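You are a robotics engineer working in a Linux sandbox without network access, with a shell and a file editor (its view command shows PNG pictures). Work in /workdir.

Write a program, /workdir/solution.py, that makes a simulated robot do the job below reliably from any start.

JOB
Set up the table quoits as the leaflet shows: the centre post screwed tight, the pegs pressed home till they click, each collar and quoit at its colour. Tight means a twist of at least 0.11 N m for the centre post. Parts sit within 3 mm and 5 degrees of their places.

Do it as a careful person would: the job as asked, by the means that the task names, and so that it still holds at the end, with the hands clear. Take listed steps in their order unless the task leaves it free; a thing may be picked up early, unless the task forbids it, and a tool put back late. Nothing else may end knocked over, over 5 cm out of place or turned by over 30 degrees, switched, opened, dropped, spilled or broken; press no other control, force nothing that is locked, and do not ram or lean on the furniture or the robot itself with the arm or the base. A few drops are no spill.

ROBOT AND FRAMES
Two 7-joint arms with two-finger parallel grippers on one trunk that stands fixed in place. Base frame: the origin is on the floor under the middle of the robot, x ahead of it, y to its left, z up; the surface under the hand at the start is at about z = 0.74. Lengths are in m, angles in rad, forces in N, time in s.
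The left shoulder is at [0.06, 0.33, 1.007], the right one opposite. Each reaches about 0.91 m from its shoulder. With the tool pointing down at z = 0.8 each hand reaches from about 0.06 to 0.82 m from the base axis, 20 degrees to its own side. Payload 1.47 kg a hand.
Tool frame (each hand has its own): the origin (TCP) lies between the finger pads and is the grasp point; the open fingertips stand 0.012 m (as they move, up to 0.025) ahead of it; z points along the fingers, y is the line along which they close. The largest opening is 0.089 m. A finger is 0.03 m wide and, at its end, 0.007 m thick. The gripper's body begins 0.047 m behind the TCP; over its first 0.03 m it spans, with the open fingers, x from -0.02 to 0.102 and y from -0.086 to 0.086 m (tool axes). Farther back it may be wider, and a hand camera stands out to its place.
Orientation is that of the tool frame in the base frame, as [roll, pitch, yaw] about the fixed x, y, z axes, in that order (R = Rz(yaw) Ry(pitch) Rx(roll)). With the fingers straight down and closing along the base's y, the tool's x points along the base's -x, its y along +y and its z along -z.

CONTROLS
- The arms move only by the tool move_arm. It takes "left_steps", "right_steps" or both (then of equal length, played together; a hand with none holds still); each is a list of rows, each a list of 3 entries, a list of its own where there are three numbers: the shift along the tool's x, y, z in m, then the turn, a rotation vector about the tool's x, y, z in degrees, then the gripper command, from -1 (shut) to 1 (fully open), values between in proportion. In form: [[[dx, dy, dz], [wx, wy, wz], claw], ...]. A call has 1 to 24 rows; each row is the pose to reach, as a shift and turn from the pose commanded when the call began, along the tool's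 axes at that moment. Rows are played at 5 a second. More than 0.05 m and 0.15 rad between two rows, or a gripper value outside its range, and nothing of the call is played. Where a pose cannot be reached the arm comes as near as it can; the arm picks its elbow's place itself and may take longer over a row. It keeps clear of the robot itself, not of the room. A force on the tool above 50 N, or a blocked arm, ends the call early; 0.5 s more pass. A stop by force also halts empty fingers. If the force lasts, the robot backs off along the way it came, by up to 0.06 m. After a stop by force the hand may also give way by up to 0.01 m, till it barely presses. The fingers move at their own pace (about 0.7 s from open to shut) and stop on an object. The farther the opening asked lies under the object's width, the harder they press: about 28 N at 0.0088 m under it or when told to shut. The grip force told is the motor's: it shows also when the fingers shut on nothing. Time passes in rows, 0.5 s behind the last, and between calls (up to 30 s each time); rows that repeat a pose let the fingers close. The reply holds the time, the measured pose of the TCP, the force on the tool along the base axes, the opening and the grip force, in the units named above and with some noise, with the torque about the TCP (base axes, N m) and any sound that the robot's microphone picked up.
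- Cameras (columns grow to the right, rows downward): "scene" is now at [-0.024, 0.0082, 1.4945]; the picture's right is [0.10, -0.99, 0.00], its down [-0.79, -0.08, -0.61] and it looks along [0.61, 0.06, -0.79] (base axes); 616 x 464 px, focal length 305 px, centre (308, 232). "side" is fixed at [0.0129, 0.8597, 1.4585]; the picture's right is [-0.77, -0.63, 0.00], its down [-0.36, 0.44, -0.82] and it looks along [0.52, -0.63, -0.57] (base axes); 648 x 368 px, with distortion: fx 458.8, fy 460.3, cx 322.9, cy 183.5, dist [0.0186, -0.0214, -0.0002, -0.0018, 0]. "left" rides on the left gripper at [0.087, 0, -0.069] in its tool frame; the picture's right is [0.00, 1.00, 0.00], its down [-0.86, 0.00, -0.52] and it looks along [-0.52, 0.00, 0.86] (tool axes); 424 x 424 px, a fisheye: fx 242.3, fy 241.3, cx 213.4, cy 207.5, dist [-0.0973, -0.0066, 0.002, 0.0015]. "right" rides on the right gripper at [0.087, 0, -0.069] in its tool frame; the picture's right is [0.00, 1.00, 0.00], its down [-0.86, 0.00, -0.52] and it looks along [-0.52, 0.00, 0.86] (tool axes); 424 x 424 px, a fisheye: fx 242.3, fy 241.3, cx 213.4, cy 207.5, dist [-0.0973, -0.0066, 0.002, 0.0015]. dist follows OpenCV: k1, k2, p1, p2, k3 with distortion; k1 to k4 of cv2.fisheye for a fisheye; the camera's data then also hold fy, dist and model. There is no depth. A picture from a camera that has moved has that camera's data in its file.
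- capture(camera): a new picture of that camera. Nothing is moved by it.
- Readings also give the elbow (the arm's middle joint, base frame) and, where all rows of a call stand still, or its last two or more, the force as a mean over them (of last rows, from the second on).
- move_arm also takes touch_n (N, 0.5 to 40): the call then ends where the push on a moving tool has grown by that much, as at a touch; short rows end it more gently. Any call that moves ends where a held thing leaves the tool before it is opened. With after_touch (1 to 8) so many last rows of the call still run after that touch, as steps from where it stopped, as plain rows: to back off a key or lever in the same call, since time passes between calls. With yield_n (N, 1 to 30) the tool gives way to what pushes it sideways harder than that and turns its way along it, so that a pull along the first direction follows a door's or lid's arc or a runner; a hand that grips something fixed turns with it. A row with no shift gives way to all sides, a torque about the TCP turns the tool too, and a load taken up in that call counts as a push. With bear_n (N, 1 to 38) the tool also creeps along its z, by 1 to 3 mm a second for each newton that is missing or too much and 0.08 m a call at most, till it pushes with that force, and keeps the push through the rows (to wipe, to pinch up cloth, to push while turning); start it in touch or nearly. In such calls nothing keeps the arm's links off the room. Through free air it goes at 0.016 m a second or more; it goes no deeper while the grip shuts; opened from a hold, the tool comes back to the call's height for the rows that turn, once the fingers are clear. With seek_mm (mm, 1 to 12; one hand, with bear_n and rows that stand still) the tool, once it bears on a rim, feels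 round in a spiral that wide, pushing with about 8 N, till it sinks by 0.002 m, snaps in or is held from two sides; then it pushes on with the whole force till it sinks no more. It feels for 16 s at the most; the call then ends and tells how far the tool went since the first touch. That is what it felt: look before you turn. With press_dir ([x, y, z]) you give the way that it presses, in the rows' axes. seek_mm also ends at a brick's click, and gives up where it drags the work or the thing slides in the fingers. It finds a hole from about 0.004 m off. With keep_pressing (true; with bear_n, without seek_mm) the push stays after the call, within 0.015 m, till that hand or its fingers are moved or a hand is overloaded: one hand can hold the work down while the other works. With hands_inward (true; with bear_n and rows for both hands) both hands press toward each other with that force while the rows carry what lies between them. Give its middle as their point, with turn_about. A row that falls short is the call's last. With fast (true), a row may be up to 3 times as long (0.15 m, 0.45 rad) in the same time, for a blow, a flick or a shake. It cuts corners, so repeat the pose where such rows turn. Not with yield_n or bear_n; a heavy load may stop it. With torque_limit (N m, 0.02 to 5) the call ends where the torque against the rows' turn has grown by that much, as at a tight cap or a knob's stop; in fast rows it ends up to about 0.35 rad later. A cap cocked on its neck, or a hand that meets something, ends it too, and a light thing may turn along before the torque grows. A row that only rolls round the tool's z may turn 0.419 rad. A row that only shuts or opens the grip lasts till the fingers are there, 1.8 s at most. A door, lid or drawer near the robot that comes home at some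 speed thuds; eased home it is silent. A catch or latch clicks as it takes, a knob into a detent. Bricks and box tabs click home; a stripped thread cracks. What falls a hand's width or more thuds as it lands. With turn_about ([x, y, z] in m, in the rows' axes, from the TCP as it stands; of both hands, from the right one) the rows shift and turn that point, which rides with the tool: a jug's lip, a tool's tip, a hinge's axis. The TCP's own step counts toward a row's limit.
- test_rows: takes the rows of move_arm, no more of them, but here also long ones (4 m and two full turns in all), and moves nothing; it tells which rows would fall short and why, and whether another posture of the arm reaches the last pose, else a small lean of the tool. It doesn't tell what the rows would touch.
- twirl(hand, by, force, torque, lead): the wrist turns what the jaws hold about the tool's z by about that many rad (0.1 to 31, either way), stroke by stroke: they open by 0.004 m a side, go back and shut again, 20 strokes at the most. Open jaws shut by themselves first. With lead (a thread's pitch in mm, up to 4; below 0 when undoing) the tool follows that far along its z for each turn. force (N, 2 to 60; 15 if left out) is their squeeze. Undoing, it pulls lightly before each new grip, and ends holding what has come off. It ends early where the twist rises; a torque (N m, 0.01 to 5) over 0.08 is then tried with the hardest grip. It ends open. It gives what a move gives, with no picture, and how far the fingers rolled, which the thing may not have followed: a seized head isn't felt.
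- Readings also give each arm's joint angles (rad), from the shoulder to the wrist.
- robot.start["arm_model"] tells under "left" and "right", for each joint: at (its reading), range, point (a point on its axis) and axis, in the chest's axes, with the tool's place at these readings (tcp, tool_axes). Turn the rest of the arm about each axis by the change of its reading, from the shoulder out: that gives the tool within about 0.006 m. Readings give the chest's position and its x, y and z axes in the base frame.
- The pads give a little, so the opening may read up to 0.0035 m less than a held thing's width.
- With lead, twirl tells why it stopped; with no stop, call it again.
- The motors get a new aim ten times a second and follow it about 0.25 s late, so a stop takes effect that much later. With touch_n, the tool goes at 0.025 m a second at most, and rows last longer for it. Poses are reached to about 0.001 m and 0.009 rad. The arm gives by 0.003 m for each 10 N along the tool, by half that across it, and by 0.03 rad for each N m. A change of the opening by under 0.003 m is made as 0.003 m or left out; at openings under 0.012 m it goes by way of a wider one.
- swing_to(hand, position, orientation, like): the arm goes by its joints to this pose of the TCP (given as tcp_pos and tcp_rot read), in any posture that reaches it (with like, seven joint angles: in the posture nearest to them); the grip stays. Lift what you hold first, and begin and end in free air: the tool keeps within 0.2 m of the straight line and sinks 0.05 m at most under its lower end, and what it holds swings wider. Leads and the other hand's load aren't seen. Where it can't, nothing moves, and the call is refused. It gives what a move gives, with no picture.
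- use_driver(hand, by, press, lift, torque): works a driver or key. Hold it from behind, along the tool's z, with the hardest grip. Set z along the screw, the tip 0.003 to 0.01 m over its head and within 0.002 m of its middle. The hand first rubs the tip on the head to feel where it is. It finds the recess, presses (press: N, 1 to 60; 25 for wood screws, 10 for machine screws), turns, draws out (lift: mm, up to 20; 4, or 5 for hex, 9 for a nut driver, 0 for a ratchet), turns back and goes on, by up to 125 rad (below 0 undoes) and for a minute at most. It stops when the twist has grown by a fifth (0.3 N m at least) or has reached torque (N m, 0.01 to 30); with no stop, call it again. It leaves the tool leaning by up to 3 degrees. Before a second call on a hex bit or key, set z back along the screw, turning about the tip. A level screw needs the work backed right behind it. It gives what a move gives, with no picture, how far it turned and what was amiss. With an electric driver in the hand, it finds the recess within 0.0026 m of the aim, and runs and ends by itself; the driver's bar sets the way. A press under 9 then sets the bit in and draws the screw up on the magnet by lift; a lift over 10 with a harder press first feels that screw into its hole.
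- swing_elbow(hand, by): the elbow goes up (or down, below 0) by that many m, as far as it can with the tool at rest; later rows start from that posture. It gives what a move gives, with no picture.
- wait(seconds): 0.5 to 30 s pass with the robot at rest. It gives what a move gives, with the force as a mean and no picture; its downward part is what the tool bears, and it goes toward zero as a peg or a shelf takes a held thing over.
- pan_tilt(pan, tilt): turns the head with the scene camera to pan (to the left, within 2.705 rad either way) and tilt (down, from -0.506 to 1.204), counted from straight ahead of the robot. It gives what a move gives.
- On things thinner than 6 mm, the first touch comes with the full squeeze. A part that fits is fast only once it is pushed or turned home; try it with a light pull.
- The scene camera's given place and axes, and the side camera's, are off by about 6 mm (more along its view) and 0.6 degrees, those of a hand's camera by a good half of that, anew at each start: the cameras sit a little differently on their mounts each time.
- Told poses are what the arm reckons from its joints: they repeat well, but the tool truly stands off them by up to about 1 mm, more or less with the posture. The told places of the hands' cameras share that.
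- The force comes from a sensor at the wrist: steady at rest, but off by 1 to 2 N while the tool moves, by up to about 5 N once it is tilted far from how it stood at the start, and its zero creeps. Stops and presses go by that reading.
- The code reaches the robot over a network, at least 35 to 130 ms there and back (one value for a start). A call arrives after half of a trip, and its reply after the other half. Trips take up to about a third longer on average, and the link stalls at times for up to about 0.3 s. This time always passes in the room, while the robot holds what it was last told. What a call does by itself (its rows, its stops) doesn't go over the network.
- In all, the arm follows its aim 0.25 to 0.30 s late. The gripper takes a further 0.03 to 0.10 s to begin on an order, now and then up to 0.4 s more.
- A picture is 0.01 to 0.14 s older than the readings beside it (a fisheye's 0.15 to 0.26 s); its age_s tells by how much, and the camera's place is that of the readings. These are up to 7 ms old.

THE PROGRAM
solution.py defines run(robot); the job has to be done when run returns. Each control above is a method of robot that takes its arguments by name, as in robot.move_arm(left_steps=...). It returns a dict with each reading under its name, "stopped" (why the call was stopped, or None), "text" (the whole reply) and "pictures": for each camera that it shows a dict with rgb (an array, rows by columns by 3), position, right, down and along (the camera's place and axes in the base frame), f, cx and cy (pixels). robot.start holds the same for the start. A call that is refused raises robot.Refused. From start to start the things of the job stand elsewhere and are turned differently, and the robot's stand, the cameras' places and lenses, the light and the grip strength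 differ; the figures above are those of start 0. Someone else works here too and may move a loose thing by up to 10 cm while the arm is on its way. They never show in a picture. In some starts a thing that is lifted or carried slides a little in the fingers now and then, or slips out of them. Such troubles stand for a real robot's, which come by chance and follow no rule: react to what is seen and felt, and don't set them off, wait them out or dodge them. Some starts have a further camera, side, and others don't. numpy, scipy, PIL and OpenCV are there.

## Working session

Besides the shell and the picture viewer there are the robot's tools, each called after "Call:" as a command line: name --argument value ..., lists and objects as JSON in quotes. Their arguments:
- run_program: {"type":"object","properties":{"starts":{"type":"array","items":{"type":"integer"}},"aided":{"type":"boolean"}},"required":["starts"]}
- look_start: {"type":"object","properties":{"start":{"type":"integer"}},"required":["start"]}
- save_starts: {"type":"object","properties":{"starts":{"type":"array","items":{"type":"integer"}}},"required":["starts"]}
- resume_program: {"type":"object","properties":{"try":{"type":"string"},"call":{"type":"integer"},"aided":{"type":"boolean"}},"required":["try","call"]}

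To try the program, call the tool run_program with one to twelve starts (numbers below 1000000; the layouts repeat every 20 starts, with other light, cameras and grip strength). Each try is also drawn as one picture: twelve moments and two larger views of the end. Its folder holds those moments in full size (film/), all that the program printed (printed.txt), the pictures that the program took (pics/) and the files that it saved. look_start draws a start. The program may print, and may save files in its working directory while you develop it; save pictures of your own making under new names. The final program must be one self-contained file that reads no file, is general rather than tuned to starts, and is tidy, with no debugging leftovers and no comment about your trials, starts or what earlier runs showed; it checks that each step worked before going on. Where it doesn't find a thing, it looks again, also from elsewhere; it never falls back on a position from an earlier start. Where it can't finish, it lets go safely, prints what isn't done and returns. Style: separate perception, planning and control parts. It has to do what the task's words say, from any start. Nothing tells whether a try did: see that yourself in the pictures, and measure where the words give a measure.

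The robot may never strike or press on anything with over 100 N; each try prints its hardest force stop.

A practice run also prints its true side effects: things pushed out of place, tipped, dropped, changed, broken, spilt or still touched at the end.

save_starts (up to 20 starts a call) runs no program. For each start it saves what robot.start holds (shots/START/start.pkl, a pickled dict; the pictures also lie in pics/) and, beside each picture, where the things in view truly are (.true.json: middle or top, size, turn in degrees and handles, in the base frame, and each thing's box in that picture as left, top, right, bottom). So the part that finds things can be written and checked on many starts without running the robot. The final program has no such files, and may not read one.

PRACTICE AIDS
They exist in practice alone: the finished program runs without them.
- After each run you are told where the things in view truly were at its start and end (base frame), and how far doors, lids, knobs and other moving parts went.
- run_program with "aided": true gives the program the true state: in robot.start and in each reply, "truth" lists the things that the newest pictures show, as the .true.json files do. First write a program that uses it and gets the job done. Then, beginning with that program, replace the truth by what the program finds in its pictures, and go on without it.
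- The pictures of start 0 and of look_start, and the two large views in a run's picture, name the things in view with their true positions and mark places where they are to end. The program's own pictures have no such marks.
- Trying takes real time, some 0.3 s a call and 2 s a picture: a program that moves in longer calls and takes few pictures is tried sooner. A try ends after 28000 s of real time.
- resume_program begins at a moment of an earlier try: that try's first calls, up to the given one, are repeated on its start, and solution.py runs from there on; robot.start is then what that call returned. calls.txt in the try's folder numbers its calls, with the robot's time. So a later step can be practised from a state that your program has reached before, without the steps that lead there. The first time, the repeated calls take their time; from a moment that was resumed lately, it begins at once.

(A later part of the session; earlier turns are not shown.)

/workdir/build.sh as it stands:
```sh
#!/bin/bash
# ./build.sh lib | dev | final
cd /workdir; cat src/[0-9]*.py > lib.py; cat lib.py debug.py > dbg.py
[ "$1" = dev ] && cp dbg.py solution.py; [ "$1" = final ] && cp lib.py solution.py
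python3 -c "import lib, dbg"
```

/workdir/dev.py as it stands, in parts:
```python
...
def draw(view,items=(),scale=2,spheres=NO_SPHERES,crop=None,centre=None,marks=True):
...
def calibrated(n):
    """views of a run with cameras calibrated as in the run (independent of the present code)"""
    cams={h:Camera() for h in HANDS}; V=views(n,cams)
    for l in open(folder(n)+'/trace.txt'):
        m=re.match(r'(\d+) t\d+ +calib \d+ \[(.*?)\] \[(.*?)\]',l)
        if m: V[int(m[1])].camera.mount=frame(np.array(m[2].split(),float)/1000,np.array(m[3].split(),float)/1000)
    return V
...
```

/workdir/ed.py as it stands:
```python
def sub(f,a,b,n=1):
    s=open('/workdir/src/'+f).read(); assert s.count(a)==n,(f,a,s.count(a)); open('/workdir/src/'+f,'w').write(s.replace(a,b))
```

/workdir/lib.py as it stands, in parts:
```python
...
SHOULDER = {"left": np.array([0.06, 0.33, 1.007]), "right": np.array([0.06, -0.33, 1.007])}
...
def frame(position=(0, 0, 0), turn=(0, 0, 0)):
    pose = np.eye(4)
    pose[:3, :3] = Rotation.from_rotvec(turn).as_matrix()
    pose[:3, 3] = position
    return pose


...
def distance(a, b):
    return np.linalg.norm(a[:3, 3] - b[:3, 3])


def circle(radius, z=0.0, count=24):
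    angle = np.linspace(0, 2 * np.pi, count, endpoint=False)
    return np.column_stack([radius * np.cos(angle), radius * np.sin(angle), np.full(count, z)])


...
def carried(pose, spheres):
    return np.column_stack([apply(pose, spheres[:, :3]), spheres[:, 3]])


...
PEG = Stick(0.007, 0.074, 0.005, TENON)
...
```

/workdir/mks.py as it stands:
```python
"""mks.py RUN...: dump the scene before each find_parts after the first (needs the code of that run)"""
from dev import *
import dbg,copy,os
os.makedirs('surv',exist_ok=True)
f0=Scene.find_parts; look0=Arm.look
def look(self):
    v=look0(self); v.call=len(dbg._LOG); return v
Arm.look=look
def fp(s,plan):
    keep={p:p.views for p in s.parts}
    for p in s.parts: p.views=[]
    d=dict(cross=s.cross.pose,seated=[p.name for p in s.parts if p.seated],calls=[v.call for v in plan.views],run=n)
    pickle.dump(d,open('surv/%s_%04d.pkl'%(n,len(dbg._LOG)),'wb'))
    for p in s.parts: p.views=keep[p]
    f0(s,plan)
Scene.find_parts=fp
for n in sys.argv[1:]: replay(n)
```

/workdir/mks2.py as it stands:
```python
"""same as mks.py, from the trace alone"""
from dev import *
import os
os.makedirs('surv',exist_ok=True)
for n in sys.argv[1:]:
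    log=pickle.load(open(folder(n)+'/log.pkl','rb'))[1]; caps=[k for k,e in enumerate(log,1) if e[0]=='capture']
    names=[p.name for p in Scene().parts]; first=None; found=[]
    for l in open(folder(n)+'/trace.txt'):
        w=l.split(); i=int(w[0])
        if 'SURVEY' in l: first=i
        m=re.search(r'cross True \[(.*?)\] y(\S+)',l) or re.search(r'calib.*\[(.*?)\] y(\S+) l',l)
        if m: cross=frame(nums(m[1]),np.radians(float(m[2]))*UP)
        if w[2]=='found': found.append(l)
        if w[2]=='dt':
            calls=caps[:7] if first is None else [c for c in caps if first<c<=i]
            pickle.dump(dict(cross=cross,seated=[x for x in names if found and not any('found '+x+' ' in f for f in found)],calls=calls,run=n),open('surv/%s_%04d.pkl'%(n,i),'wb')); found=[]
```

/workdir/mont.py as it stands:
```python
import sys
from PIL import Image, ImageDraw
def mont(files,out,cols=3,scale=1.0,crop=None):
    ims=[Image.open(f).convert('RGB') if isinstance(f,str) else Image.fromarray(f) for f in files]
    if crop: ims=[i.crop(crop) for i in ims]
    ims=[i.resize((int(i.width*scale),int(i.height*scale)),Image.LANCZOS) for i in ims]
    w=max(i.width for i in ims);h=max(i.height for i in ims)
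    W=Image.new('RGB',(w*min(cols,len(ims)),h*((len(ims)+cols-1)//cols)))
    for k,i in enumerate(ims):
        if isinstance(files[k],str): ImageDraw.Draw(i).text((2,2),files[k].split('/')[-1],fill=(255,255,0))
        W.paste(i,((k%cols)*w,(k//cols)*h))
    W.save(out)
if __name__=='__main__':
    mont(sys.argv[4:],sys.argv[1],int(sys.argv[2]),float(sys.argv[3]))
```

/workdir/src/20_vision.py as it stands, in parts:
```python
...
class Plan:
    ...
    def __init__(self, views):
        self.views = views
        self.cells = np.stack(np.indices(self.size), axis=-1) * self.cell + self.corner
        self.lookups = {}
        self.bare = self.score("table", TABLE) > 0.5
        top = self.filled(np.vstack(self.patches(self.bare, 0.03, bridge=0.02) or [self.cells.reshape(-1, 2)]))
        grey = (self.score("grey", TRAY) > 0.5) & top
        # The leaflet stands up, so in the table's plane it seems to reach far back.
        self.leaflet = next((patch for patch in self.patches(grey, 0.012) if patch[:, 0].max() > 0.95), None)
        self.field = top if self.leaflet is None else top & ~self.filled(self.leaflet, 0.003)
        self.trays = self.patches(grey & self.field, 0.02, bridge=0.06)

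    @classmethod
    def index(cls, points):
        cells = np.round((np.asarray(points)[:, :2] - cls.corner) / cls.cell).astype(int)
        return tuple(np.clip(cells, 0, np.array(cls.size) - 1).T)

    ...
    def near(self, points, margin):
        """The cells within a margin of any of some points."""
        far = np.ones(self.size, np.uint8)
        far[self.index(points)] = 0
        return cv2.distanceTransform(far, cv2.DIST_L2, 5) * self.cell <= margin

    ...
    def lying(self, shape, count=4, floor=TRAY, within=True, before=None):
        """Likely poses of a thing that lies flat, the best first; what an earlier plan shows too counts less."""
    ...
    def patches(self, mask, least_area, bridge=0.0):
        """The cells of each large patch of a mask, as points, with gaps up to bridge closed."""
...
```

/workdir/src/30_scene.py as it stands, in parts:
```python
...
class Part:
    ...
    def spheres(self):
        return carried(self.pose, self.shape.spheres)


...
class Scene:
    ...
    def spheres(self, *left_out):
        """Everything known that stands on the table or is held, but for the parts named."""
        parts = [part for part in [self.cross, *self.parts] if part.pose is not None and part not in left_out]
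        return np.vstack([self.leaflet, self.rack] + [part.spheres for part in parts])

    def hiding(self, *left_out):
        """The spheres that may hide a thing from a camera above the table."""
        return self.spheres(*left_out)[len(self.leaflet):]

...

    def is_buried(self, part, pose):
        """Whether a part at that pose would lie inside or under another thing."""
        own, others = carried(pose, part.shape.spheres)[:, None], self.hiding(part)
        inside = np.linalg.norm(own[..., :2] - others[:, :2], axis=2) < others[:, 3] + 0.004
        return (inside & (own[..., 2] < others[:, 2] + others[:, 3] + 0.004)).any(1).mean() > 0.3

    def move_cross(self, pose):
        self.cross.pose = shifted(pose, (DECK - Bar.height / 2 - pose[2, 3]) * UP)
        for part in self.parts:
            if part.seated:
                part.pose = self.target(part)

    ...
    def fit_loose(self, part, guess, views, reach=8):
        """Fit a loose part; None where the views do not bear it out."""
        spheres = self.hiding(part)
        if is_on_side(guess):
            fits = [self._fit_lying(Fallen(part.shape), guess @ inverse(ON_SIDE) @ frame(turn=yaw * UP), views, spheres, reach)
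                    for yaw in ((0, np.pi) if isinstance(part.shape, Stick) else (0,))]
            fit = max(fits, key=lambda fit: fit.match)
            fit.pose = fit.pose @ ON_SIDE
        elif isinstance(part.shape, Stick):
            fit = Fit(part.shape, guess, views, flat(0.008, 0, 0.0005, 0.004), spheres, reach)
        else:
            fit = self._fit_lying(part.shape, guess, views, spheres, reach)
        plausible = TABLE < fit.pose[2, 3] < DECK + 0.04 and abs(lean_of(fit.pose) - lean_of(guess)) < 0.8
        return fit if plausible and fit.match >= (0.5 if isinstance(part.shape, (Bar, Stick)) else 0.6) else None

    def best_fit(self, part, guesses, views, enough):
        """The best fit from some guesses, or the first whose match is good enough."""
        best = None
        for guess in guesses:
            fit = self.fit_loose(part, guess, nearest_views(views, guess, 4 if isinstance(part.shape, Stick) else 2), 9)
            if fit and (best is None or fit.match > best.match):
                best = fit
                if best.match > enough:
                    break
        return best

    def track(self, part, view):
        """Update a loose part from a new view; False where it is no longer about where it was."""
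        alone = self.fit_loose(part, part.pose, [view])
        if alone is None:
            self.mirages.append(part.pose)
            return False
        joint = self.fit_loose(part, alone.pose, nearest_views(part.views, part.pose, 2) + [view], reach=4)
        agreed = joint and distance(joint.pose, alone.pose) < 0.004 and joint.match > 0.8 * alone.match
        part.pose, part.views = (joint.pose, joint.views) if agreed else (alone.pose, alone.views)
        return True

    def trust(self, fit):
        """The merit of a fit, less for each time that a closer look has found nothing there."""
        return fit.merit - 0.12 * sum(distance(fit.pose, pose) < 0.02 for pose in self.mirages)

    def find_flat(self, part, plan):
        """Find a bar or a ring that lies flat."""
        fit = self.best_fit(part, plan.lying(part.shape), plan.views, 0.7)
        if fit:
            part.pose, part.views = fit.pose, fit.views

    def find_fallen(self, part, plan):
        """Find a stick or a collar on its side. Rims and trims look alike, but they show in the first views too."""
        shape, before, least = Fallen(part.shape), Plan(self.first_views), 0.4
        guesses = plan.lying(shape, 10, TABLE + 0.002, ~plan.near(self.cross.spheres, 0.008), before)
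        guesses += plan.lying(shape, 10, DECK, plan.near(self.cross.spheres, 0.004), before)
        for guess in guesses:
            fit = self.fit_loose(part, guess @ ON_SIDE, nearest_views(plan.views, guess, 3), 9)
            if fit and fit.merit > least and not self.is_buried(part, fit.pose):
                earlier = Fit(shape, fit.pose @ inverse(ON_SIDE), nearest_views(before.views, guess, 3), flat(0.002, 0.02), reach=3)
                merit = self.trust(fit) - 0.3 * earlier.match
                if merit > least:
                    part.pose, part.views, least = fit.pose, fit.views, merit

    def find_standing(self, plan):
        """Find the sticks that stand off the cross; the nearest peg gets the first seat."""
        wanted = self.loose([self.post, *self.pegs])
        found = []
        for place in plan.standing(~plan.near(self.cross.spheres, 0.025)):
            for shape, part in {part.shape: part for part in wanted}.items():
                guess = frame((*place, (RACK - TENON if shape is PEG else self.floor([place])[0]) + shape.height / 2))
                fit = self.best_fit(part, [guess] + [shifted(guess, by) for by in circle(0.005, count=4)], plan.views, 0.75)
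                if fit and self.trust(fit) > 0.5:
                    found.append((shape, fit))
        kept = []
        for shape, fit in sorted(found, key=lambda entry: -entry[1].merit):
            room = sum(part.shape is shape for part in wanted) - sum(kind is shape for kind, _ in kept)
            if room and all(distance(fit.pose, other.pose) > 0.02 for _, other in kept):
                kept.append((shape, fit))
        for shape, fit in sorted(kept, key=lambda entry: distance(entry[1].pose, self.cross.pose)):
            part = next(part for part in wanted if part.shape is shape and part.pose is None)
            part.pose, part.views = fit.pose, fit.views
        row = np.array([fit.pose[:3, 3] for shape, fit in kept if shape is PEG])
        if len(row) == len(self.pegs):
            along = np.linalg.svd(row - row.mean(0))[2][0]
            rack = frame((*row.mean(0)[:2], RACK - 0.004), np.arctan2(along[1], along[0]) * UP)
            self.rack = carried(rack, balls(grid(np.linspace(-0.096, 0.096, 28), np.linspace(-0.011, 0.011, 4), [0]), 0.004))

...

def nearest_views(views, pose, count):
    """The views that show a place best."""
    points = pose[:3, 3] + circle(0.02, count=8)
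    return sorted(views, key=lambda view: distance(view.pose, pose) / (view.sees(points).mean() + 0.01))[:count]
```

View /tmp/m.png

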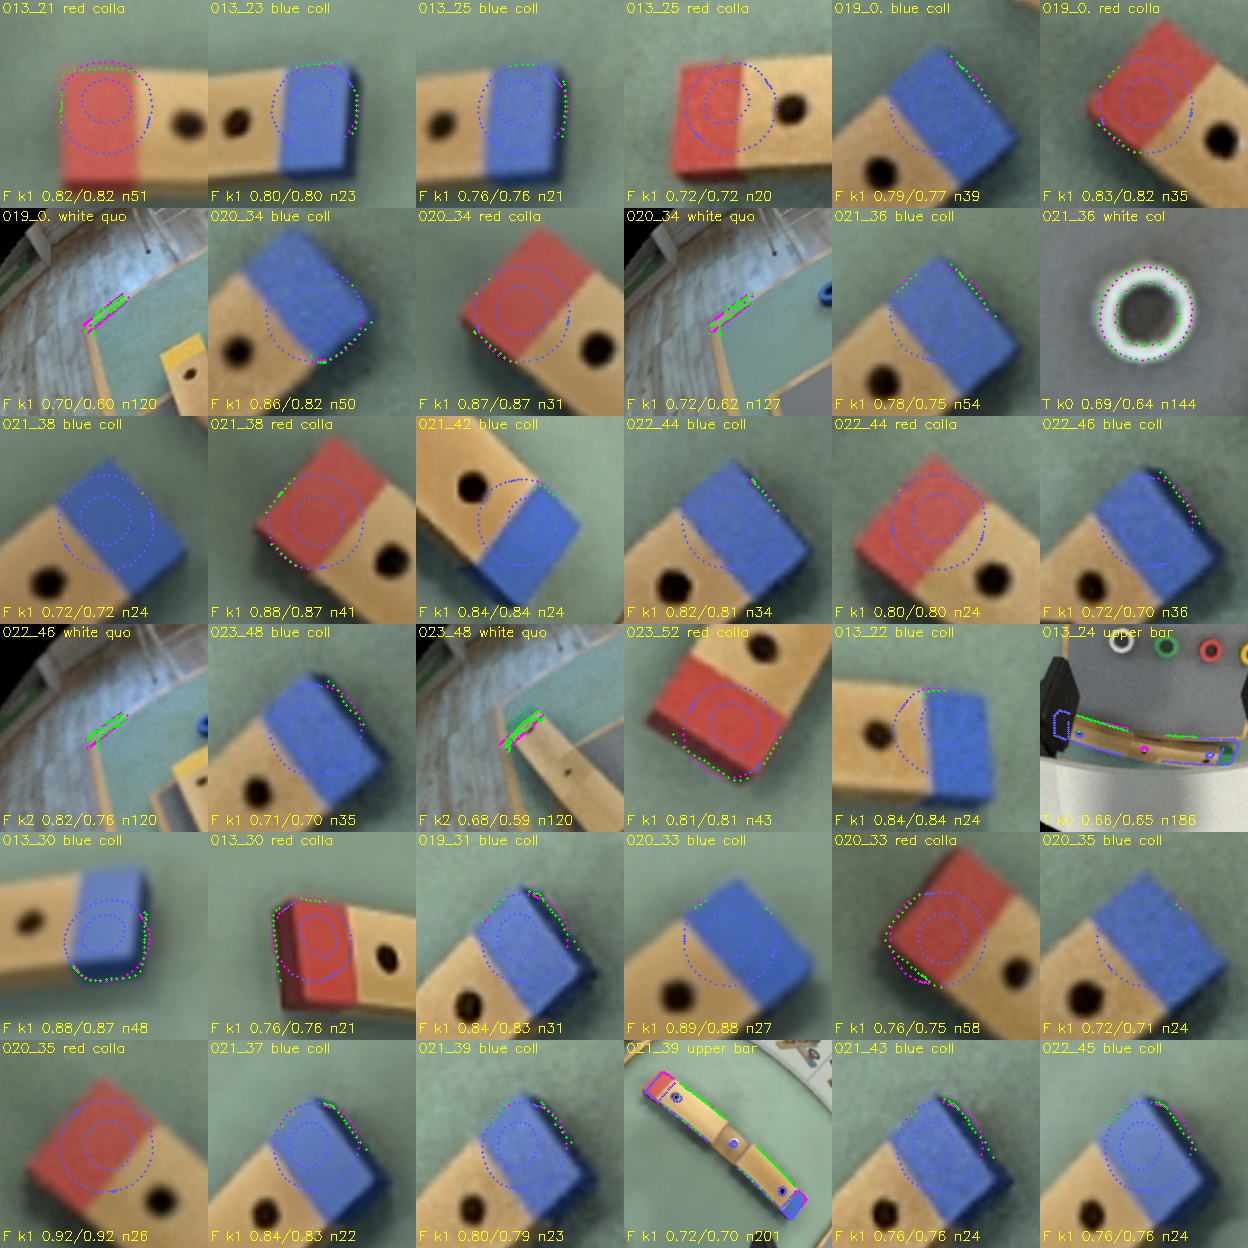

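```bash
cd /workdir; python3 - <<'EOF'
import sys; sys.path.insert(0,'/workdir')
from ed import sub
s=open('/workdir/src/30_scene.py').read()
a=s.index('    def is_buried('); b=s.index('    def move_cross(')
s=s[:a]+s[b:]
a=s.index('    def best_fit('); b=s.index('    def track(self')
s=s[:a]+'''    def trust(self, fit):
        """The merit of a fit, less for each time that a closer look has found nothing there."""
        return fit.merit - 0.12 * sum(distance(fit.pose, pose) < 0.02 for pose in self.mirages)

    def best_fit(self, part, guesses, views):
        """The most trusted fit from some guesses, or the first that is good enough."""
        best = None
        for guess in guesses:
            fit = self.fit_loose(part, guess, nearest_views(views, guess, 4 if isinstance(part.shape, Stick) else 2), 9)
            if fit and not is_buried(carried(fit.pose, part.shape.spheres), self.cross.spheres):
                best = max(best or fit, fit, key=self.trust)
                if self.trust(best) > 0.7:
                    break
        return best

'''+s[b:]
a=s.index('    def trust(self, fit):',s.index('    def track(self')); b=s.index('    def find_flat(')
s=s[:a]+s[b:]
s=s.replace("fit = self.best_fit(part, plan.lying(part.shape), plan.views, 0.7)\n        if fit:","fit = self.best_fit(part, plan.lying(part.shape, 6), plan.views)\n        if fit and self.trust(fit) > 0.4:")
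s=s.replace("circle(0.005, count=4)], plan.views, 0.75)","circle(0.005, count=4)], plan.views)")
s=s.replace("not self.is_buried(part, fit.pose):","not is_buried(carried(fit.pose, part.shape.spheres), self.hiding(part)):")
s=s.replace('''def nearest_views(''','''def is_buried(own, others):
    """Whether a thing would lie inside or under others; all are given as spheres."""
    inside = np.linalg.norm(own[:, None, :2] - others[:, :2], axis=2) < others[:, 3] + 0.004
    return (inside & (own[:, 2:3] < others[:, 2] + others[:, 3] + 0.004)).any(1).mean() > 0.3


def nearest_views(''')
s=s.replace("fit.match >= (0.5 if isinstance(part.shape, (Bar, Stick)) else 0.6)","fit.match >= (0.5 if isinstance(part.shape, (Bar, Stick)) else 0.55)")
open('/workdir/src/30_scene.py','w').write(s)
sub('20_vision.py','''        self.trays = self.patches(grey & self.field, 0.02, bridge=0.06)
''','''        self.trays = self.patches(grey & self.field, 0.02, bridge=0.06)
        self.field &= self.near(list(SHOULDER.values()), 0.0) | np.any(
            [np.linalg.norm(self.cells - shoulder[:2], axis=-1) < 0.88 for shoulder in SHOULDER.values()], axis=0)
'''.replace('self.near(list(SHOULDER.values()), 0.0) | np.any(\n            [','np.any(['))
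EOF
./build.sh dev; grep -n "self.field &=" src/20_vision.py; (python3 ev.py 01 > /tmp/o1.txt 2>&1 & python3 ev.py 02 > /tmp/o2.txt 2>&1; wait); cat /tmp/o1.txt /tmp/o2.txt | grep -v '\[\]$' | sed 's/leaf.*trays//' | cut -c1-200
```

```text
253:        self.field &= np.any([np.linalg.norm(self.cells - shoulder[:2], axis=-1) < 0.88 for shoulder in SHOULDER.values()], axis=0)
013_22 True  0.142 10 13.4s ['blue collar [2.7 1.3 0.5] l0/0']
013_24 True  0.140 10 14.4s ['upper bar [ 4.8 -2.1  2. ] l0/9', 'green quoit [-2.6 -0.4 -2.5] l12/11']
013_25 True  0.140 10 13.8s ['peg for blue [-2.6 -0.7  0.7] l0/0']
013_30 True  0.145 10 14.5s ['centre post [-2.5  1.2  0.1] l0/0', 'peg for red [-2.9  0.2  0.2] l0/0']
020_32 True  0.142 10 13.4s ['upper bar [-1.   0.9  2.3] l4/0']
021_36 True  0.142 10 14.2s ['white quoit [ 2.2 -1.4  0.5] l0/0']
021_38 True  0.140 10 14.4s ['upper bar [ 1.4  2.2 -0. ] l0/0']
022_46 True  0.142 10 14.7s ['yellow collar [ 0.1 -0.5  3.9] l3/0', 'red collar [ 0.3 -1.2  3.7] l1/0']
022_47 True  0.138 10 15.7s ['upper bar [-0.6  0.1  1.9] l12/0', 'centre post [0.8 2.9 0.3] l0/0']
023_51 True  0.142 10 13.8s ['upper bar [-0.2  0.9  2.5] l1/0']
```

Call:
run_program --starts '[53,54,55,56,57,58]' --aided true

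```text
start 53: the program ran to its end; ended at 1217 s after 629 calls; force stops 0; side effects: none; picture: runs/024_start53/film.png
truly, at the start (base frame, m): lower cross bar middle [0.605, -0.05, 0.757], turned -90.0 degrees; upper cross bar middle [0.467, 0.29, 0.758], turned 98.0 degrees; red collar middle [0.605, 0.212, 0.754], turned -74.0 degrees; red quoit middle [0.73, -0.437, 0.745], turned 124.0 degrees; blue collar middle [0.609, 0.484, 0.746], turned -36.0 degrees; blue quoit middle [0.506, -0.25, 0.753], turned -175.0 degrees; yellow collar middle [0.594, 0.15, 0.754], turned -76.0 degrees; yellow quoit middle [0.578, -0.424, 0.753], turned 162.0 degrees; green collar middle [0.568, 0.263, 0.754], turned -94.0 degrees; green quoit middle [0.48, -0.428, 0.753], turned -90.0 degrees; white collar middle [0.603, 0.306, 0.754], turned 82.0 degrees; white quoit middle [0.602, -0.284, 0.753], turned -95.0 degrees; centre post middle [0.644, 0.152, 0.79], turned -94.0 degrees; peg middle [0.66, 0.356, 0.788], turned -94.0 degrees; peg middle [0.656, 0.306, 0.788], turned -94.0 degrees; peg middle [0.652, 0.257, 0.788], turned -94.0 degrees
truly, at the end (base frame, m): lower cross bar middle [0.611, -0.047, 0.757], turned -95.0 degrees; upper cross bar middle [0.611, -0.047, 0.75], turned -5.0 degrees; red collar middle [0.619, 0.042, 0.767], turned -91.0 degrees; red quoit middle [0.619, 0.042, 0.766], turned 169.0 degrees; blue collar middle [0.604, -0.136, 0.767], turned -150.0 degrees; blue quoit middle [0.604, -0.137, 0.766], turned -169.0 degrees; yellow collar middle [0.522, -0.039, 0.766], turned -92.0 degrees; yellow quoit middle [0.522, -0.04, 0.765], turned -152.0 degrees; green collar middle [0.701, -0.055, 0.766], turned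 -56.0 degrees; green quoit middle [0.701, -0.056, 0.765], turned 59.0 degrees; white collar middle [0.611, -0.047, 0.766], turned 5.0 degrees; white quoit middle [0.611, -0.048, 0.766], turned 49.0 degrees; centre post middle [0.611, -0.047, 0.802], turned -142.0 degrees; peg middle [0.522, -0.039, 0.785], turned 169.0 degrees; peg middle [0.701, -0.055, 0.785], turned -179.0 degrees; peg middle [0.619, 0.043, 0.786], turned -39.0 degrees
Setback while trying to put in the peg for green: test drop of the peg for green.
Setback while trying to put in the peg for yellow: test drop of the peg for yellow.
Setback while trying to put on the white collar: test drop of the white collar.
The table quoits are set up.
calls 629 t 1216.9 cpu 102

start 54: the program ran to its end; ended at 641 s after 229 calls; force stops 0; side effects: none; picture: runs/024_start54/film.png
truly, at the start (base frame, m): lower cross bar middle [0.605, 0.05, 0.757], turned -90.0 degrees; upper cross bar middle [0.8, 0.492, 0.75], turned 118.0 degrees; red collar middle [0.54, 0.313, 0.754], turned -93.0 degrees; red quoit middle [0.651, -0.356, 0.753], turned -156.0 degrees; blue collar middle [0.507, 0.584, 0.746], turned -126.0 degrees; blue quoit middle [0.474, -0.201, 0.753], turned 157.0 degrees; yellow collar middle [0.476, 0.245, 0.754], turned 158.0 degrees; yellow quoit middle [0.559, -0.284, 0.753], turned 79.0 degrees; green collar middle [0.582, 0.366, 0.754], turned -98.0 degrees; green quoit middle [0.431, -0.309, 0.75], turned -51.0 degrees; white collar middle [0.545, 0.421, 0.754], turned -93.0 degrees; white quoit middle [0.621, -0.164, 0.753], turned -120.0 degrees; centre post middle [0.622, 0.258, 0.79], turned -93.0 degrees; peg middle [0.633, 0.462, 0.788], turned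 -93.0 degrees; peg middle [0.63, 0.413, 0.788], turned -93.0 degrees; peg middle [0.628, 0.363, 0.788], turned -93.0 degrees
truly, at the end (base frame, m): lower cross bar middle [0.605, 0.05, 0.757], turned -90.0 degrees; upper cross bar middle [0.681, 0.268, 0.772], turned 173.0 degrees; red collar middle [0.54, 0.313, 0.754], turned -93.0 degrees; red quoit middle [0.651, -0.356, 0.753], turned -156.0 degrees; blue collar middle [0.507, 0.584, 0.746], turned -126.0 degrees; blue quoit middle [0.474, -0.201, 0.753], turned 157.0 degrees; yellow collar middle [0.476, 0.245, 0.754], turned 158.0 degrees; yellow quoit middle [0.559, -0.284, 0.753], turned 79.0 degrees; green collar middle [0.582, 0.366, 0.754], turned -98.0 degrees; green quoit middle [0.431, -0.309, 0.75], turned -51.0 degrees; white collar middle [0.545, 0.421, 0.754], turned -93.0 degrees; white quoit middle [0.621, -0.164, 0.753], turned -120.0 degrees; centre post middle [0.62, 0.249, 0.792], turned -97.0 degrees; peg middle [0.633, 0.462, 0.788], turned -93.0 degrees; peg middle [0.63, 0.412, 0.788], turned -93.0 degrees; peg middle [0.628, 0.362, 0.788], turned -93.0 degrees
Setback while trying to lay the upper bar: test drop of the upper bar.
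Setback while trying to lay the upper bar: the upper bar is not in sight.
Setback while trying to lay the upper bar: the upper bar is not in sight.
Setback while trying to lay the upper bar: the upper bar is not where it was.
Setback while trying to lay the upper bar: the upper bar is not in sight.
Stopped: 5 attempts to lay the upper bar have failed.
Not done: lay the upper bar; stand the centre post on the cross; screw the centre post tight; put in the peg for blue; press home the peg for blue; put in the peg for green; press home the peg for green; put in the peg for yellow; press home the peg for yellow; put in the peg for red; press home the peg for red; put on the blue collar; put on the green collar; put on the yellow collar; put on the red collar; put on the white collar; put on the blue quoit; put on the green quoit; put on the yellow quoit; put on the red quoit; put on the white quoit.
calls 229 t 641.1 cpu 158

start 55: the program ran to its end; ended at 1289 s after 543 calls; force stops 0; side effects: none; picture: runs/024_start55/film.png
truly, at the start (base frame, m): lower cross bar middle [0.605, 0.0, 0.757], turned -90.0 degrees; upper cross bar middle [0.475, 0.315, 0.758], turned -90.0 degrees; red collar middle [0.59, 0.258, 0.754], turned 0.0 degrees; red quoit middle [0.618, -0.451, 0.753], turned -6.0 degrees; blue collar middle [0.578, 0.457, 0.752], turned 104.0 degrees; blue quoit middle [0.492, -0.27, 0.753], turned 147.0 degrees; yellow collar middle [0.56, 0.207, 0.754], turned -90.0 degrees; yellow quoit middle [0.613, -0.337, 0.753], turned -101.0 degrees; green collar middle [0.56, 0.315, 0.754], turned -90.0 degrees; green quoit middle [0.486, -0.369, 0.753], turned -46.0 degrees; white collar middle [0.6, 0.37, 0.754], turned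 -136.0 degrees; white quoit middle [0.629, -0.254, 0.753], turned -101.0 degrees; centre post middle [0.645, 0.21, 0.79], turned -90.0 degrees; peg middle [0.645, 0.415, 0.788], turned -90.0 degrees; peg middle [0.645, 0.365, 0.788], turned -90.0 degrees; peg middle [0.645, 0.315, 0.788], turned -90.0 degrees
truly, at the end (base frame, m): lower cross bar middle [0.604, 0.003, 0.757], turned -91.0 degrees; upper cross bar middle [0.604, 0.002, 0.75], turned -1.0 degrees; red collar middle [0.59, 0.259, 0.754], turned 0.0 degrees; red quoit middle [0.618, -0.451, 0.753], turned -6.0 degrees; blue collar middle [0.577, 0.457, 0.752], turned 104.0 degrees; blue quoit middle [0.492, -0.27, 0.753], turned 147.0 degrees; yellow collar middle [0.56, 0.207, 0.754], turned -90.0 degrees; yellow quoit middle [0.613, -0.337, 0.753], turned -101.0 degrees; green collar middle [0.56, 0.315, 0.754], turned -90.0 degrees; green quoit middle [0.486, -0.369, 0.753], turned -46.0 degrees; white collar middle [0.6, 0.371, 0.754], turned -136.0 degrees; white quoit middle [0.629, -0.254, 0.753], turned -101.0 degrees; centre post middle [0.604, 0.003, 0.802], turned -130.0 degrees; peg middle [0.513, 0.005, 0.785], turned -130.0 degrees; peg middle [0.694, 0.0, 0.785], turned -162.0 degrees; peg middle [0.601, -0.087, 0.785], turned -82.0 degrees
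Setback while trying to lay the upper bar: test drop of the upper bar.
Setback while trying to put in the peg for blue: the peg for blue is not where it was.
Setback while trying to put in the peg for blue: the peg for blue is not where it was.
Setback while trying to put in the peg for blue: the peg for blue is not where it was.
Setback while trying to put in the peg for blue: the peg for blue is not where it was.
Setback while trying to put in the peg for red: the peg for red is not in sight.
Setback while trying to put in the peg for red: the peg for red is not in sight.
Setback while trying to put in the peg for red: the peg for red is not in sight.
Setback while trying to put in the peg for red: the peg for red is not in sight.
Setback while trying to put in the peg for red: the peg for red is not where it was.
Stopped: 5 attempts to put in the peg for red have failed.
Not done: put in the peg for red; press home the peg for red; put on the blue collar; put on the green collar; put on the yellow collar; put on the red collar; put on the white collar; put on the blue quoit; put on the green quoit; put on the yellow quoit; put on the red quoit; put on the white quoit.
calls 543 t 1289.2 cpu 262

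start 56: the program ran to its end; ended at 1436 s after 758 calls; force stops 0; side effects: none; picture: runs/024_start56/film.png
truly, at the start (base frame, m): lower cross bar middle [0.605, 0.05, 0.757], turned -90.0 degrees; upper cross bar middle [0.463, 0.395, 0.758], turned -96.0 degrees; red collar middle [0.629, 0.301, 0.754], turned -116.0 degrees; red quoit middle [0.55, -0.478, 0.745], turned 177.0 degrees; blue collar middle [0.594, 0.478, 0.754], turned -76.0 degrees; blue quoit middle [0.434, -0.188, 0.753], turned 110.0 degrees; yellow collar middle [0.645, 0.239, 0.754], turned -167.0 degrees; yellow quoit middle [0.586, -0.296, 0.753], turned -97.0 degrees; green collar middle [0.613, 0.358, 0.754], turned 170.0 degrees; green quoit middle [0.453, -0.337, 0.753], turned 39.0 degrees; white collar middle [0.54, 0.384, 0.754], turned 45.0 degrees; white quoit middle [0.612, -0.199, 0.753], turned -58.0 degrees; centre post middle [0.683, 0.26, 0.79], turned -86.0 degrees; peg middle [0.668, 0.464, 0.788], turned -86.0 degrees; peg middle [0.672, 0.415, 0.788], turned -86.0 degrees; peg middle [0.675, 0.365, 0.788], turned -86.0 degrees
truly, at the end (base frame, m): lower cross bar middle [0.611, 0.05, 0.757], turned -90.0 degrees; upper cross bar middle [0.61, 0.049, 0.75], turned 0.0 degrees; red collar middle [0.611, 0.14, 0.767], turned 43.0 degrees; red quoit middle [0.61, 0.141, 0.766], turned 148.0 degrees; blue collar middle [0.61, -0.04, 0.767], turned -127.0 degrees; blue quoit middle [0.611, -0.039, 0.766], turned 67.0 degrees; yellow collar middle [0.52, 0.05, 0.766], turned 79.0 degrees; yellow quoit middle [0.52, 0.051, 0.765], turned -61.0 degrees; green collar middle [0.7, 0.05, 0.766], turned -132.0 degrees; green quoit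 middle [0.7, 0.051, 0.765], turned -21.0 degrees; white collar middle [0.61, 0.049, 0.766], turned 4.0 degrees; white quoit middle [0.611, 0.05, 0.766], turned -159.0 degrees; centre post middle [0.611, 0.05, 0.802], turned -126.0 degrees; peg middle [0.611, 0.14, 0.785], turned -116.0 degrees; peg middle [0.52, 0.05, 0.785], turned -177.0 degrees; peg middle [0.7, 0.05, 0.786], turned -175.0 degrees
Setback while trying to lay the upper bar: the upper bar left the fingers.
Setback while trying to put on the yellow collar: test drop of the yellow collar.
Setback while trying to put on the red collar: the red collar left the fingers.
Setback while trying to put on the blue quoit: test drop of the blue quoit.
Setback while trying to put on the green quoit: test drop of the green quoit.
Setback while trying to put on the yellow quoit: test drop of the yellow quoit.
Setback while trying to put on the white quoit: the fingers shut to 0.0272 m on the white quoit.
The table quoits are set up.
calls 758 t 1436.2 cpu 118

start 57: the program ran to its end; ended at 1126 s after 619 calls; force stops 0; side effects: none; picture: runs/024_start57/film.png
truly, at the start (base frame, m): lower cross bar middle [0.655, 0.1, 0.757], turned -90.0 degrees; upper cross bar middle [0.511, 0.498, 0.758], turned 74.0 degrees; red collar middle [0.61, 0.361, 0.754], turned -90.0 degrees; red quoit middle [0.575, -0.405, 0.745], turned -49.0 degrees; blue collar middle [0.7, 0.599, 0.746], turned -142.0 degrees; blue quoit middle [0.513, -0.154, 0.753], turned -82.0 degrees; yellow collar middle [0.627, 0.283, 0.754], turned -46.0 degrees; yellow quoit middle [0.614, -0.225, 0.753], turned -82.0 degrees; green collar middle [0.659, 0.405, 0.754], turned 9.0 degrees; green quoit middle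 [0.473, -0.267, 0.753], turned 13.0 degrees; white collar middle [0.61, 0.469, 0.754], turned -90.0 degrees; white quoit middle [0.634, -0.107, 0.753], turned -139.0 degrees; centre post middle [0.695, 0.31, 0.79], turned -90.0 degrees; peg middle [0.695, 0.515, 0.788], turned -90.0 degrees; peg middle [0.695, 0.465, 0.788], turned -90.0 degrees; peg middle [0.695, 0.415, 0.788], turned -90.0 degrees
truly, at the end (base frame, m): lower cross bar middle [0.65, 0.099, 0.757], turned -91.0 degrees; upper cross bar middle [0.65, 0.1, 0.75], turned -1.0 degrees; red collar middle [0.651, 0.189, 0.767], turned -101.0 degrees; red quoit middle [0.651, 0.19, 0.766], turned 92.0 degrees; blue collar middle [0.648, 0.009, 0.767], turned 172.0 degrees; blue quoit middle [0.647, 0.01, 0.766], turned -180.0 degrees; yellow collar middle [0.56, 0.101, 0.766], turned -68.0 degrees; yellow quoit middle [0.56, 0.101, 0.765], turned -53.0 degrees; green collar middle [0.739, 0.099, 0.766], turned 40.0 degrees; green quoit middle [0.74, 0.098, 0.765], turned 14.0 degrees; white collar middle [0.649, 0.099, 0.766], turned -127.0 degrees; white quoit middle [0.648, 0.099, 0.766], turned 132.0 degrees; centre post middle [0.65, 0.099, 0.802], turned -113.0 degrees; peg middle [0.651, 0.189, 0.785], turned -128.0 degrees; peg middle [0.56, 0.101, 0.785], turned -161.0 degrees; peg middle [0.739, 0.099, 0.785], turned 163.0 degrees
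Setback while trying to stand the centre post on the cross: test drop of the centre post.
Setback while trying to put on the blue quoit: test drop of the blue quoit.
Setback while trying to put on the green quoit: the green quoit left the fingers.
The table quoits are set up.
calls 619 t 1126.4 cpu 82

start 58: the program ran to its end; ended at 1014 s after 430 calls; force stops 0; side effects: none; picture: runs/024_start58/film.png
truly, at the start (base frame, m): lower cross bar middle [0.605, 0.0, 0.757], turned -90.0 degrees; upper cross bar middle [0.77, 0.393, 0.75], turned -75.0 degrees; red collar middle [0.56, 0.261, 0.754], turned -90.0 degrees; red quoit middle [0.514, -0.506, 0.745], turned -133.0 degrees; blue collar middle [0.609, 0.505, 0.746], turned 17.0 degrees; blue quoit middle [0.515, -0.203, 0.753], turned -14.0 degrees; yellow collar middle [0.584, 0.195, 0.754], turned 171.0 degrees; yellow quoit middle [0.581, -0.294, 0.753], turned -89.0 degrees; green collar middle [0.606, 0.312, 0.754], turned -110.0 degrees; green quoit middle [0.491, -0.305, 0.753], turned -89.0 degrees; white collar middle [0.552, 0.352, 0.754], turned -162.0 degrees; white quoit middle [0.621, -0.21, 0.753], turned -49.0 degrees; centre post middle [0.645, 0.21, 0.79], turned -90.0 degrees; peg middle [0.645, 0.415, 0.788], turned -90.0 degrees; peg middle [0.645, 0.365, 0.788], turned -90.0 degrees; peg middle [0.645, 0.315, 0.788], turned -90.0 degrees
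truly, at the end (base frame, m): lower cross bar middle [0.608, 0.003, 0.757], turned -93.0 degrees; upper cross bar middle [0.608, 0.003, 0.75], turned -3.0 degrees; red collar middle [0.56, 0.261, 0.754], turned -90.0 degrees; red quoit middle [0.514, -0.506, 0.745], turned -133.0 degrees; blue collar middle [0.609, 0.505, 0.746], turned 17.0 degrees; blue quoit middle [0.515, -0.203, 0.753], turned -14.0 degrees; yellow collar middle [0.584, 0.195, 0.754], turned 171.0 degrees; yellow quoit middle [0.581, -0.294, 0.753], turned -89.0 degrees; green collar middle [0.606, 0.312, 0.754], turned -110.0 degrees; green quoit middle [0.491, -0.305, 0.753], turned -89.0 degrees; white collar middle [0.552, 0.352, 0.754], turned -162.0 degrees; white quoit middle [0.621, -0.21, 0.753], turned -49.0 degrees; centre post middle [0.608, 0.003, 0.802], turned -130.0 degrees; peg middle [0.698, -0.001, 0.786], turned -92.0 degrees; peg middle [0.518, 0.008, 0.786], turned -110.0 degrees; peg middle [0.603, -0.087, 0.785], turned -74.0 degrees
Setback while trying to put in the peg for blue: test drop of the peg for blue.
Setback while trying to put in the peg for green: test drop of the peg for green.
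Setback while trying to put in the peg for red: the peg for red is not in sight.
Setback while trying to put in the peg for red: no hand can take the peg for red.
Setback while trying to put in the peg for red: the peg for red is not where it was.
Setback while trying to put in the peg for red: no hand can take the peg for red.
Setback while trying to put in the peg for red: no hand can take the peg for red.
Stopped: 5 attempts to put in the peg for red have failed.
Not done: put in the peg for red; press home the peg for red; put on the blue collar; put on the green collar; put on the yellow collar; put on the red collar; put on the white collar; put on the blue quoit; put on the green quoit; put on the yellow quoit; put on the red quoit; put on the white quoit.
calls 430 t 1014.2 cpu 187
```

```bash
cd /workdir; python3 mks2.py 024_54 024_55 024_58 024_53 024_56 024_57; ls surv | grep 024 | tr '\n' ' '; for n in 54 55 58; do echo; echo == $n; grep -E "SETBACK|DROPPED|RELAY|found (peg|upper|centre)|track (peg|upper)" runs/024_start$n/trace.txt | sed 's/  */ /g; s/ y-\?[0-9.]* l/ l/' | cut -c1-110 | awk '{k=$0; sub(/^[0-9]+ t[0-9]+ /,"",k); print}' | tail -n +7 | grep -v "T0$" | head -40; done
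```

```text
024_53_0043.pkl 024_53_0242.pkl 024_53_0306.pkl 024_53_0486.pkl 024_54_0043.pkl 024_54_0076.pkl 024_54_0100.pkl 024_54_0117.pkl 024_54_0141.pkl 024_54_0158.pkl 024_54_0182.pkl 024_54_0202.pkl 024_54_0227.pkl 024_55_0043.pkl 024_55_0076.pkl 024_55_0215.pkl 024_55_0235.pkl 024_55_0254.pkl 024_55_0274.pkl 024_55_0378.pkl 024_55_0402.pkl 024_55_0419.pkl 024_55_0444.pkl 024_55_0461.pkl 024_55_0485.pkl 024_55_0502.pkl 024_55_0526.pkl 024_56_0043.pkl 024_56_0072.pkl 024_56_0364.pkl 024_56_0430.pkl 024_56_0503.pkl 024_56_0557.pkl 024_56_0614.pkl 024_56_0725.pkl 024_57_0044.pkl 024_57_0099.pkl 024_57_0463.pkl 024_57_0516.pkl 024_58_0043.pkl 024_58_0188.pkl 024_58_0252.pkl 024_58_0347.pkl 024_58_0366.pkl 024_58_0385.pkl 024_58_0409.pkl 024_58_0426.pkl 
== 54
43 t98 RELAY upper bar
58 t139 DROPPED upper bar [0.6459 0.2648 0.885 ]
58 t139 SETBACK test drop of the upper bar
76 t174 found upper bar None 
76 t174 found centre post [0.6196 0.2438 0.7901] l0.6 | err [-0.4 -5.2 -1.9] y-97.0 T13
76 t174 found peg for blue [0.6259 0.3129 0.7876] l0.2 | -
100 t238 found upper bar None 
100 t238 found centre post [0.6199 0.244 0.79 ] l0.6 | err [-0.1 -5. -2. ] y-97.0 T13
100 t238 found peg for blue [0.6258 0.3128 0.7883] l0.2 | -
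100 t238 SETBACK the upper bar is not in sight
117 t293 found upper bar None 
117 t293 found centre post [0.6199 0.243 0.79 ] l0.7 | err [-0.1 -6. -2. ] y-97.0 T13
117 t293 found peg for blue [0.6258 0.3127 0.7876] l0.0 | -
141 t359 found upper bar None 
141 t359 found centre post [0.62 0.2436 0.7901] l0.8 | err [-0. -5.4 -1.9] y-97.0 T13
141 t359 found peg for blue [0.6258 0.313 0.7883] l0.1 | -
141 t359 SETBACK the upper bar is not in sight
158 t416 found upper bar None 
158 t416 found centre post [0.6199 0.2434 0.7902] l0.6 | err [-0.1 -5.6 -1.8] y-97.0 T13
158 t416 found peg for blue [0.6259 0.3128 0.7875] l0.2 | -
182 t481 found upper bar [0.6296 0.3846 0.7541] l9.2 | -
182 t481 found centre post [0.6201 0.2438 0.79 ] l0.6 | err [ 0.1 -5.2 -2. ] y-97.0 T13
182 t481 found peg for blue [0.626 0.3129 0.7882] l0.2 | -
182 t481 RELAY upper bar
186 t514 track upper bar False [0.6296 0.3846 0.7541] l9.2 m0.27/177 2 | -
186 t514 SETBACK the upper bar is not where it was
202 t548 found upper bar None 
202 t548 found centre post [0.62 0.2432 0.7899] l0.7 | err [-0. -5.8 -2.1] y-97.0 T13
202 t548 found peg for blue [0.6258 0.3129 0.7876] l0.1 | -
227 t614 found upper bar None 
227 t614 found centre post [0.62 0.2438 0.7901] l0.7 | err [-0. -5.2 -1.9] y-97.0 T13
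227 t614 found peg for blue [0.626 0.3127 0.7883] l0.2 | -
227 t614 SETBACK the upper bar is not in sight
227 t614 SETBACK 5 attempts to lay the upper bar have failed

== 55
58 t137 DROPPED upper bar [0.5516 0.0482 0.8821]
58 t137 SETBACK test drop of the upper bar
76 t173 found upper bar [0.5848 0.0857 0.7678] l7.3 | err [-1.2 0.7 0.8] y-39.0 T8
76 t173 found peg for blue [0.644 0.2664 0.7883] l0.2 | -
80 t196 track upper bar True [0.585 0.0854 0.7675] l7.6 m0.39/641 3 | err [-1. 0.4 0.5] y-39.0 T8
83 t200 track upper bar True [0.5852 0.0856 0.767 ] l7.4 m0.45/566 3 | err [-0.8 0.6 0. ] y-39.0 T8
199 t402 track peg for blue False [0.644 0.2664 0.7883] l0.2 m0.44/93 4 | -
199 t402 SETBACK the peg for blue is not where it was
215 t435 found peg for blue [0.6439 0.2667 0.7882] l0.2 | -
217 t450 track peg for blue False [0.6439 0.2667 0.7882] l0.2 m0.47/93 4 | -
217 t450 SETBACK the peg for blue is not where it was
235 t488 found peg for blue [0.6441 0.2667 0.7881] l0.1 | -
237 t503 track peg for blue False [0.6441 0.2667 0.7881] l0.1 m0.46/93 4 | -
237 t503 SETBACK the peg for blue is not where it was
254 t539 found peg for blue [0.6441 0.2667 0.7882] l0.2 | -
256 t554 track peg for blue False [0.6441 0.2667 0.7882] l0.2 m0.47/93 4 | -
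256 t554 SETBACK the peg for blue is not where it was
274 t592 found peg for red None 
361 t728 SETBACK the peg for red is not in sight
378 t765 found peg for red None 
402 t833 found peg for red None 
402 t833 SETBACK the peg for red is not in sight
419 t895 found peg for red None 
444 t964 found peg for red None 
444 t964 SETBACK the peg for red is not in sight
461 t1024 found peg for red None 
485 t1092 found peg for red None 
485 t1092 SETBACK the peg for red is not in sight
502 t1152 found peg for red None 
526 t1219 found peg for red [ 0.3794 -0.5051 0.747 ] l90.0 | -
530 t1253 track peg for red True [ 0.3781 -0.5159 0.747 ] l90.0 m0.57/364 3 | -
534 t1263 track peg for red True [ 0.3779 -0.5019 0.747 ] l90.0 m0.47/374 1 | -
537 t1273 track peg for red True [ 0.3771 -0.5164 0.747 ] l90.0 m0.60/254 1 | -
541 t1283 track peg for red False [ 0.3771 -0.5164 0.747 ] l90.0 m0.48/129 1 | -
541 t1283 SETBACK the peg for red is not where it was
541 t1283 SETBACK 5 attempts to put in the peg for red have failed

== 58
160 t337 track peg for blue True [0.6461 0.2656 0.7883] l0.1 m0.82/277 3 | -
163 t341 track peg for blue True [0.6461 0.2653 0.7886] l0.2 m0.75/281 3 | -
171 t355 DROPPED peg for blue [ 0.6082 -0.0657 0.9174]
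171 t355 SETBACK test drop of the peg for blue
188 t391 found peg for red [0.5923 0.0996 0.7585] l83.0 | -
234 t479 DROPPED peg for green [0.6846 0.0961 0.9177]
234 t479 SETBACK test drop of the peg for green
252 t516 found peg for yellow [0.6788 0.0728 0.747 ] l90.0 | err [ 1.8 -0.2 0. ] y177.0 T90
252 t516 found peg for red None 
284 t590 RELAY peg for yellow
286 t595 track peg for yellow True [0.6783 0.073 0.747 ] l90.0 m0.91/370 3 | err [1.3 0. 0. ] y177.0 T90
289 t599 track peg for yellow True [0.6779 0.0731 0.747 ] l90.0 m0.80/363 3 | err [0.9 0.1 0. ] y177.0 T90
302 t628 track peg for yellow True [ 0.5001 -0.0796 0.747 ] l90.0 m0.78/127 1 | err [ 1.1 0.4 -0. ] y45.0 T90
306 t639 track peg for yellow True [ 0.4999 -0.0795 0.747 ] l90.0 m0.76/255 2 | err [ 0.9 0.5 -0. ] y45.0 T90
331 t681 SETBACK the peg for red is not in sight
347 t716 found peg for red [0.5903 0.0928 0.7597] l88.4 | -
347 t716 RELAY peg for red
349 t743 track peg for red True [0.5978 0.0978 0.747 ] l90.0 m0.83/48 1 | -
349 t743 RELAY peg for red
349 t743 SETBACK no hand can take the peg for red
366 t782 found peg for red [0.6216 0.0638 0.767 ] l90.0 | -
369 t811 track peg for red False [0.6216 0.0638 0.767 ] l90.0 m0.47/127 3 | -
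369 t811 SETBACK the peg for red is not where it was
385 t846 found peg for red None 
409 t916 found peg for red [ 0.8997 -0.6194 0.747 ] l90.0 | -
409 t916 RELAY peg for red
409 t916 SETBACK no hand can take the peg for red
426 t977 found peg for red [0.5899 0.0909 0.7608] l89.6 | -
426 t977 RELAY peg for red
428 t1003 track peg for red True [0.5979 0.098 0.747 ] l90.0 m0.81/47 1 | -
428 t1003 RELAY peg for red
428 t1003 SETBACK no hand can take the peg for red
428 t1003 SETBACK 5 attempts to put in the peg for red have failed
```

```bash
cd /workdir; cat > /tmp/n.py <<'EOF'
import sys; sys.path.insert(0,'/workdir')
from dev import *
def crop(n,c,at,r=90,k=2,items=()):
    V=calibrated(n); out=[]
    if isinstance(c,tuple):
        vs=nearest_views([V[i] for i in V if c[0]<=i<=c[1]],frame(at),c[2])
    else: vs=[V[c]]
    return [draw(v,items,k,crop=r,centre=at) for v in vs]
if __name__=='__main__':
    ims=crop('024_54',(60,76,3),(.68,.27,.77))+crop('024_55',199,(.644,.2664,.788),items=[(PEG,frame((.644,.2664,.788)))])+crop('024_55',(200,215,2),(.644,.2664,.788))+crop('024_58',349,(.59,.095,.76))+crop('024_58',(332,347,2),(.59,.095,.76),60,3)
    mont(ims,'/tmp/m.png',3,1)
EOF
python3 /tmp/n.py
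```

```text
(no output)
```

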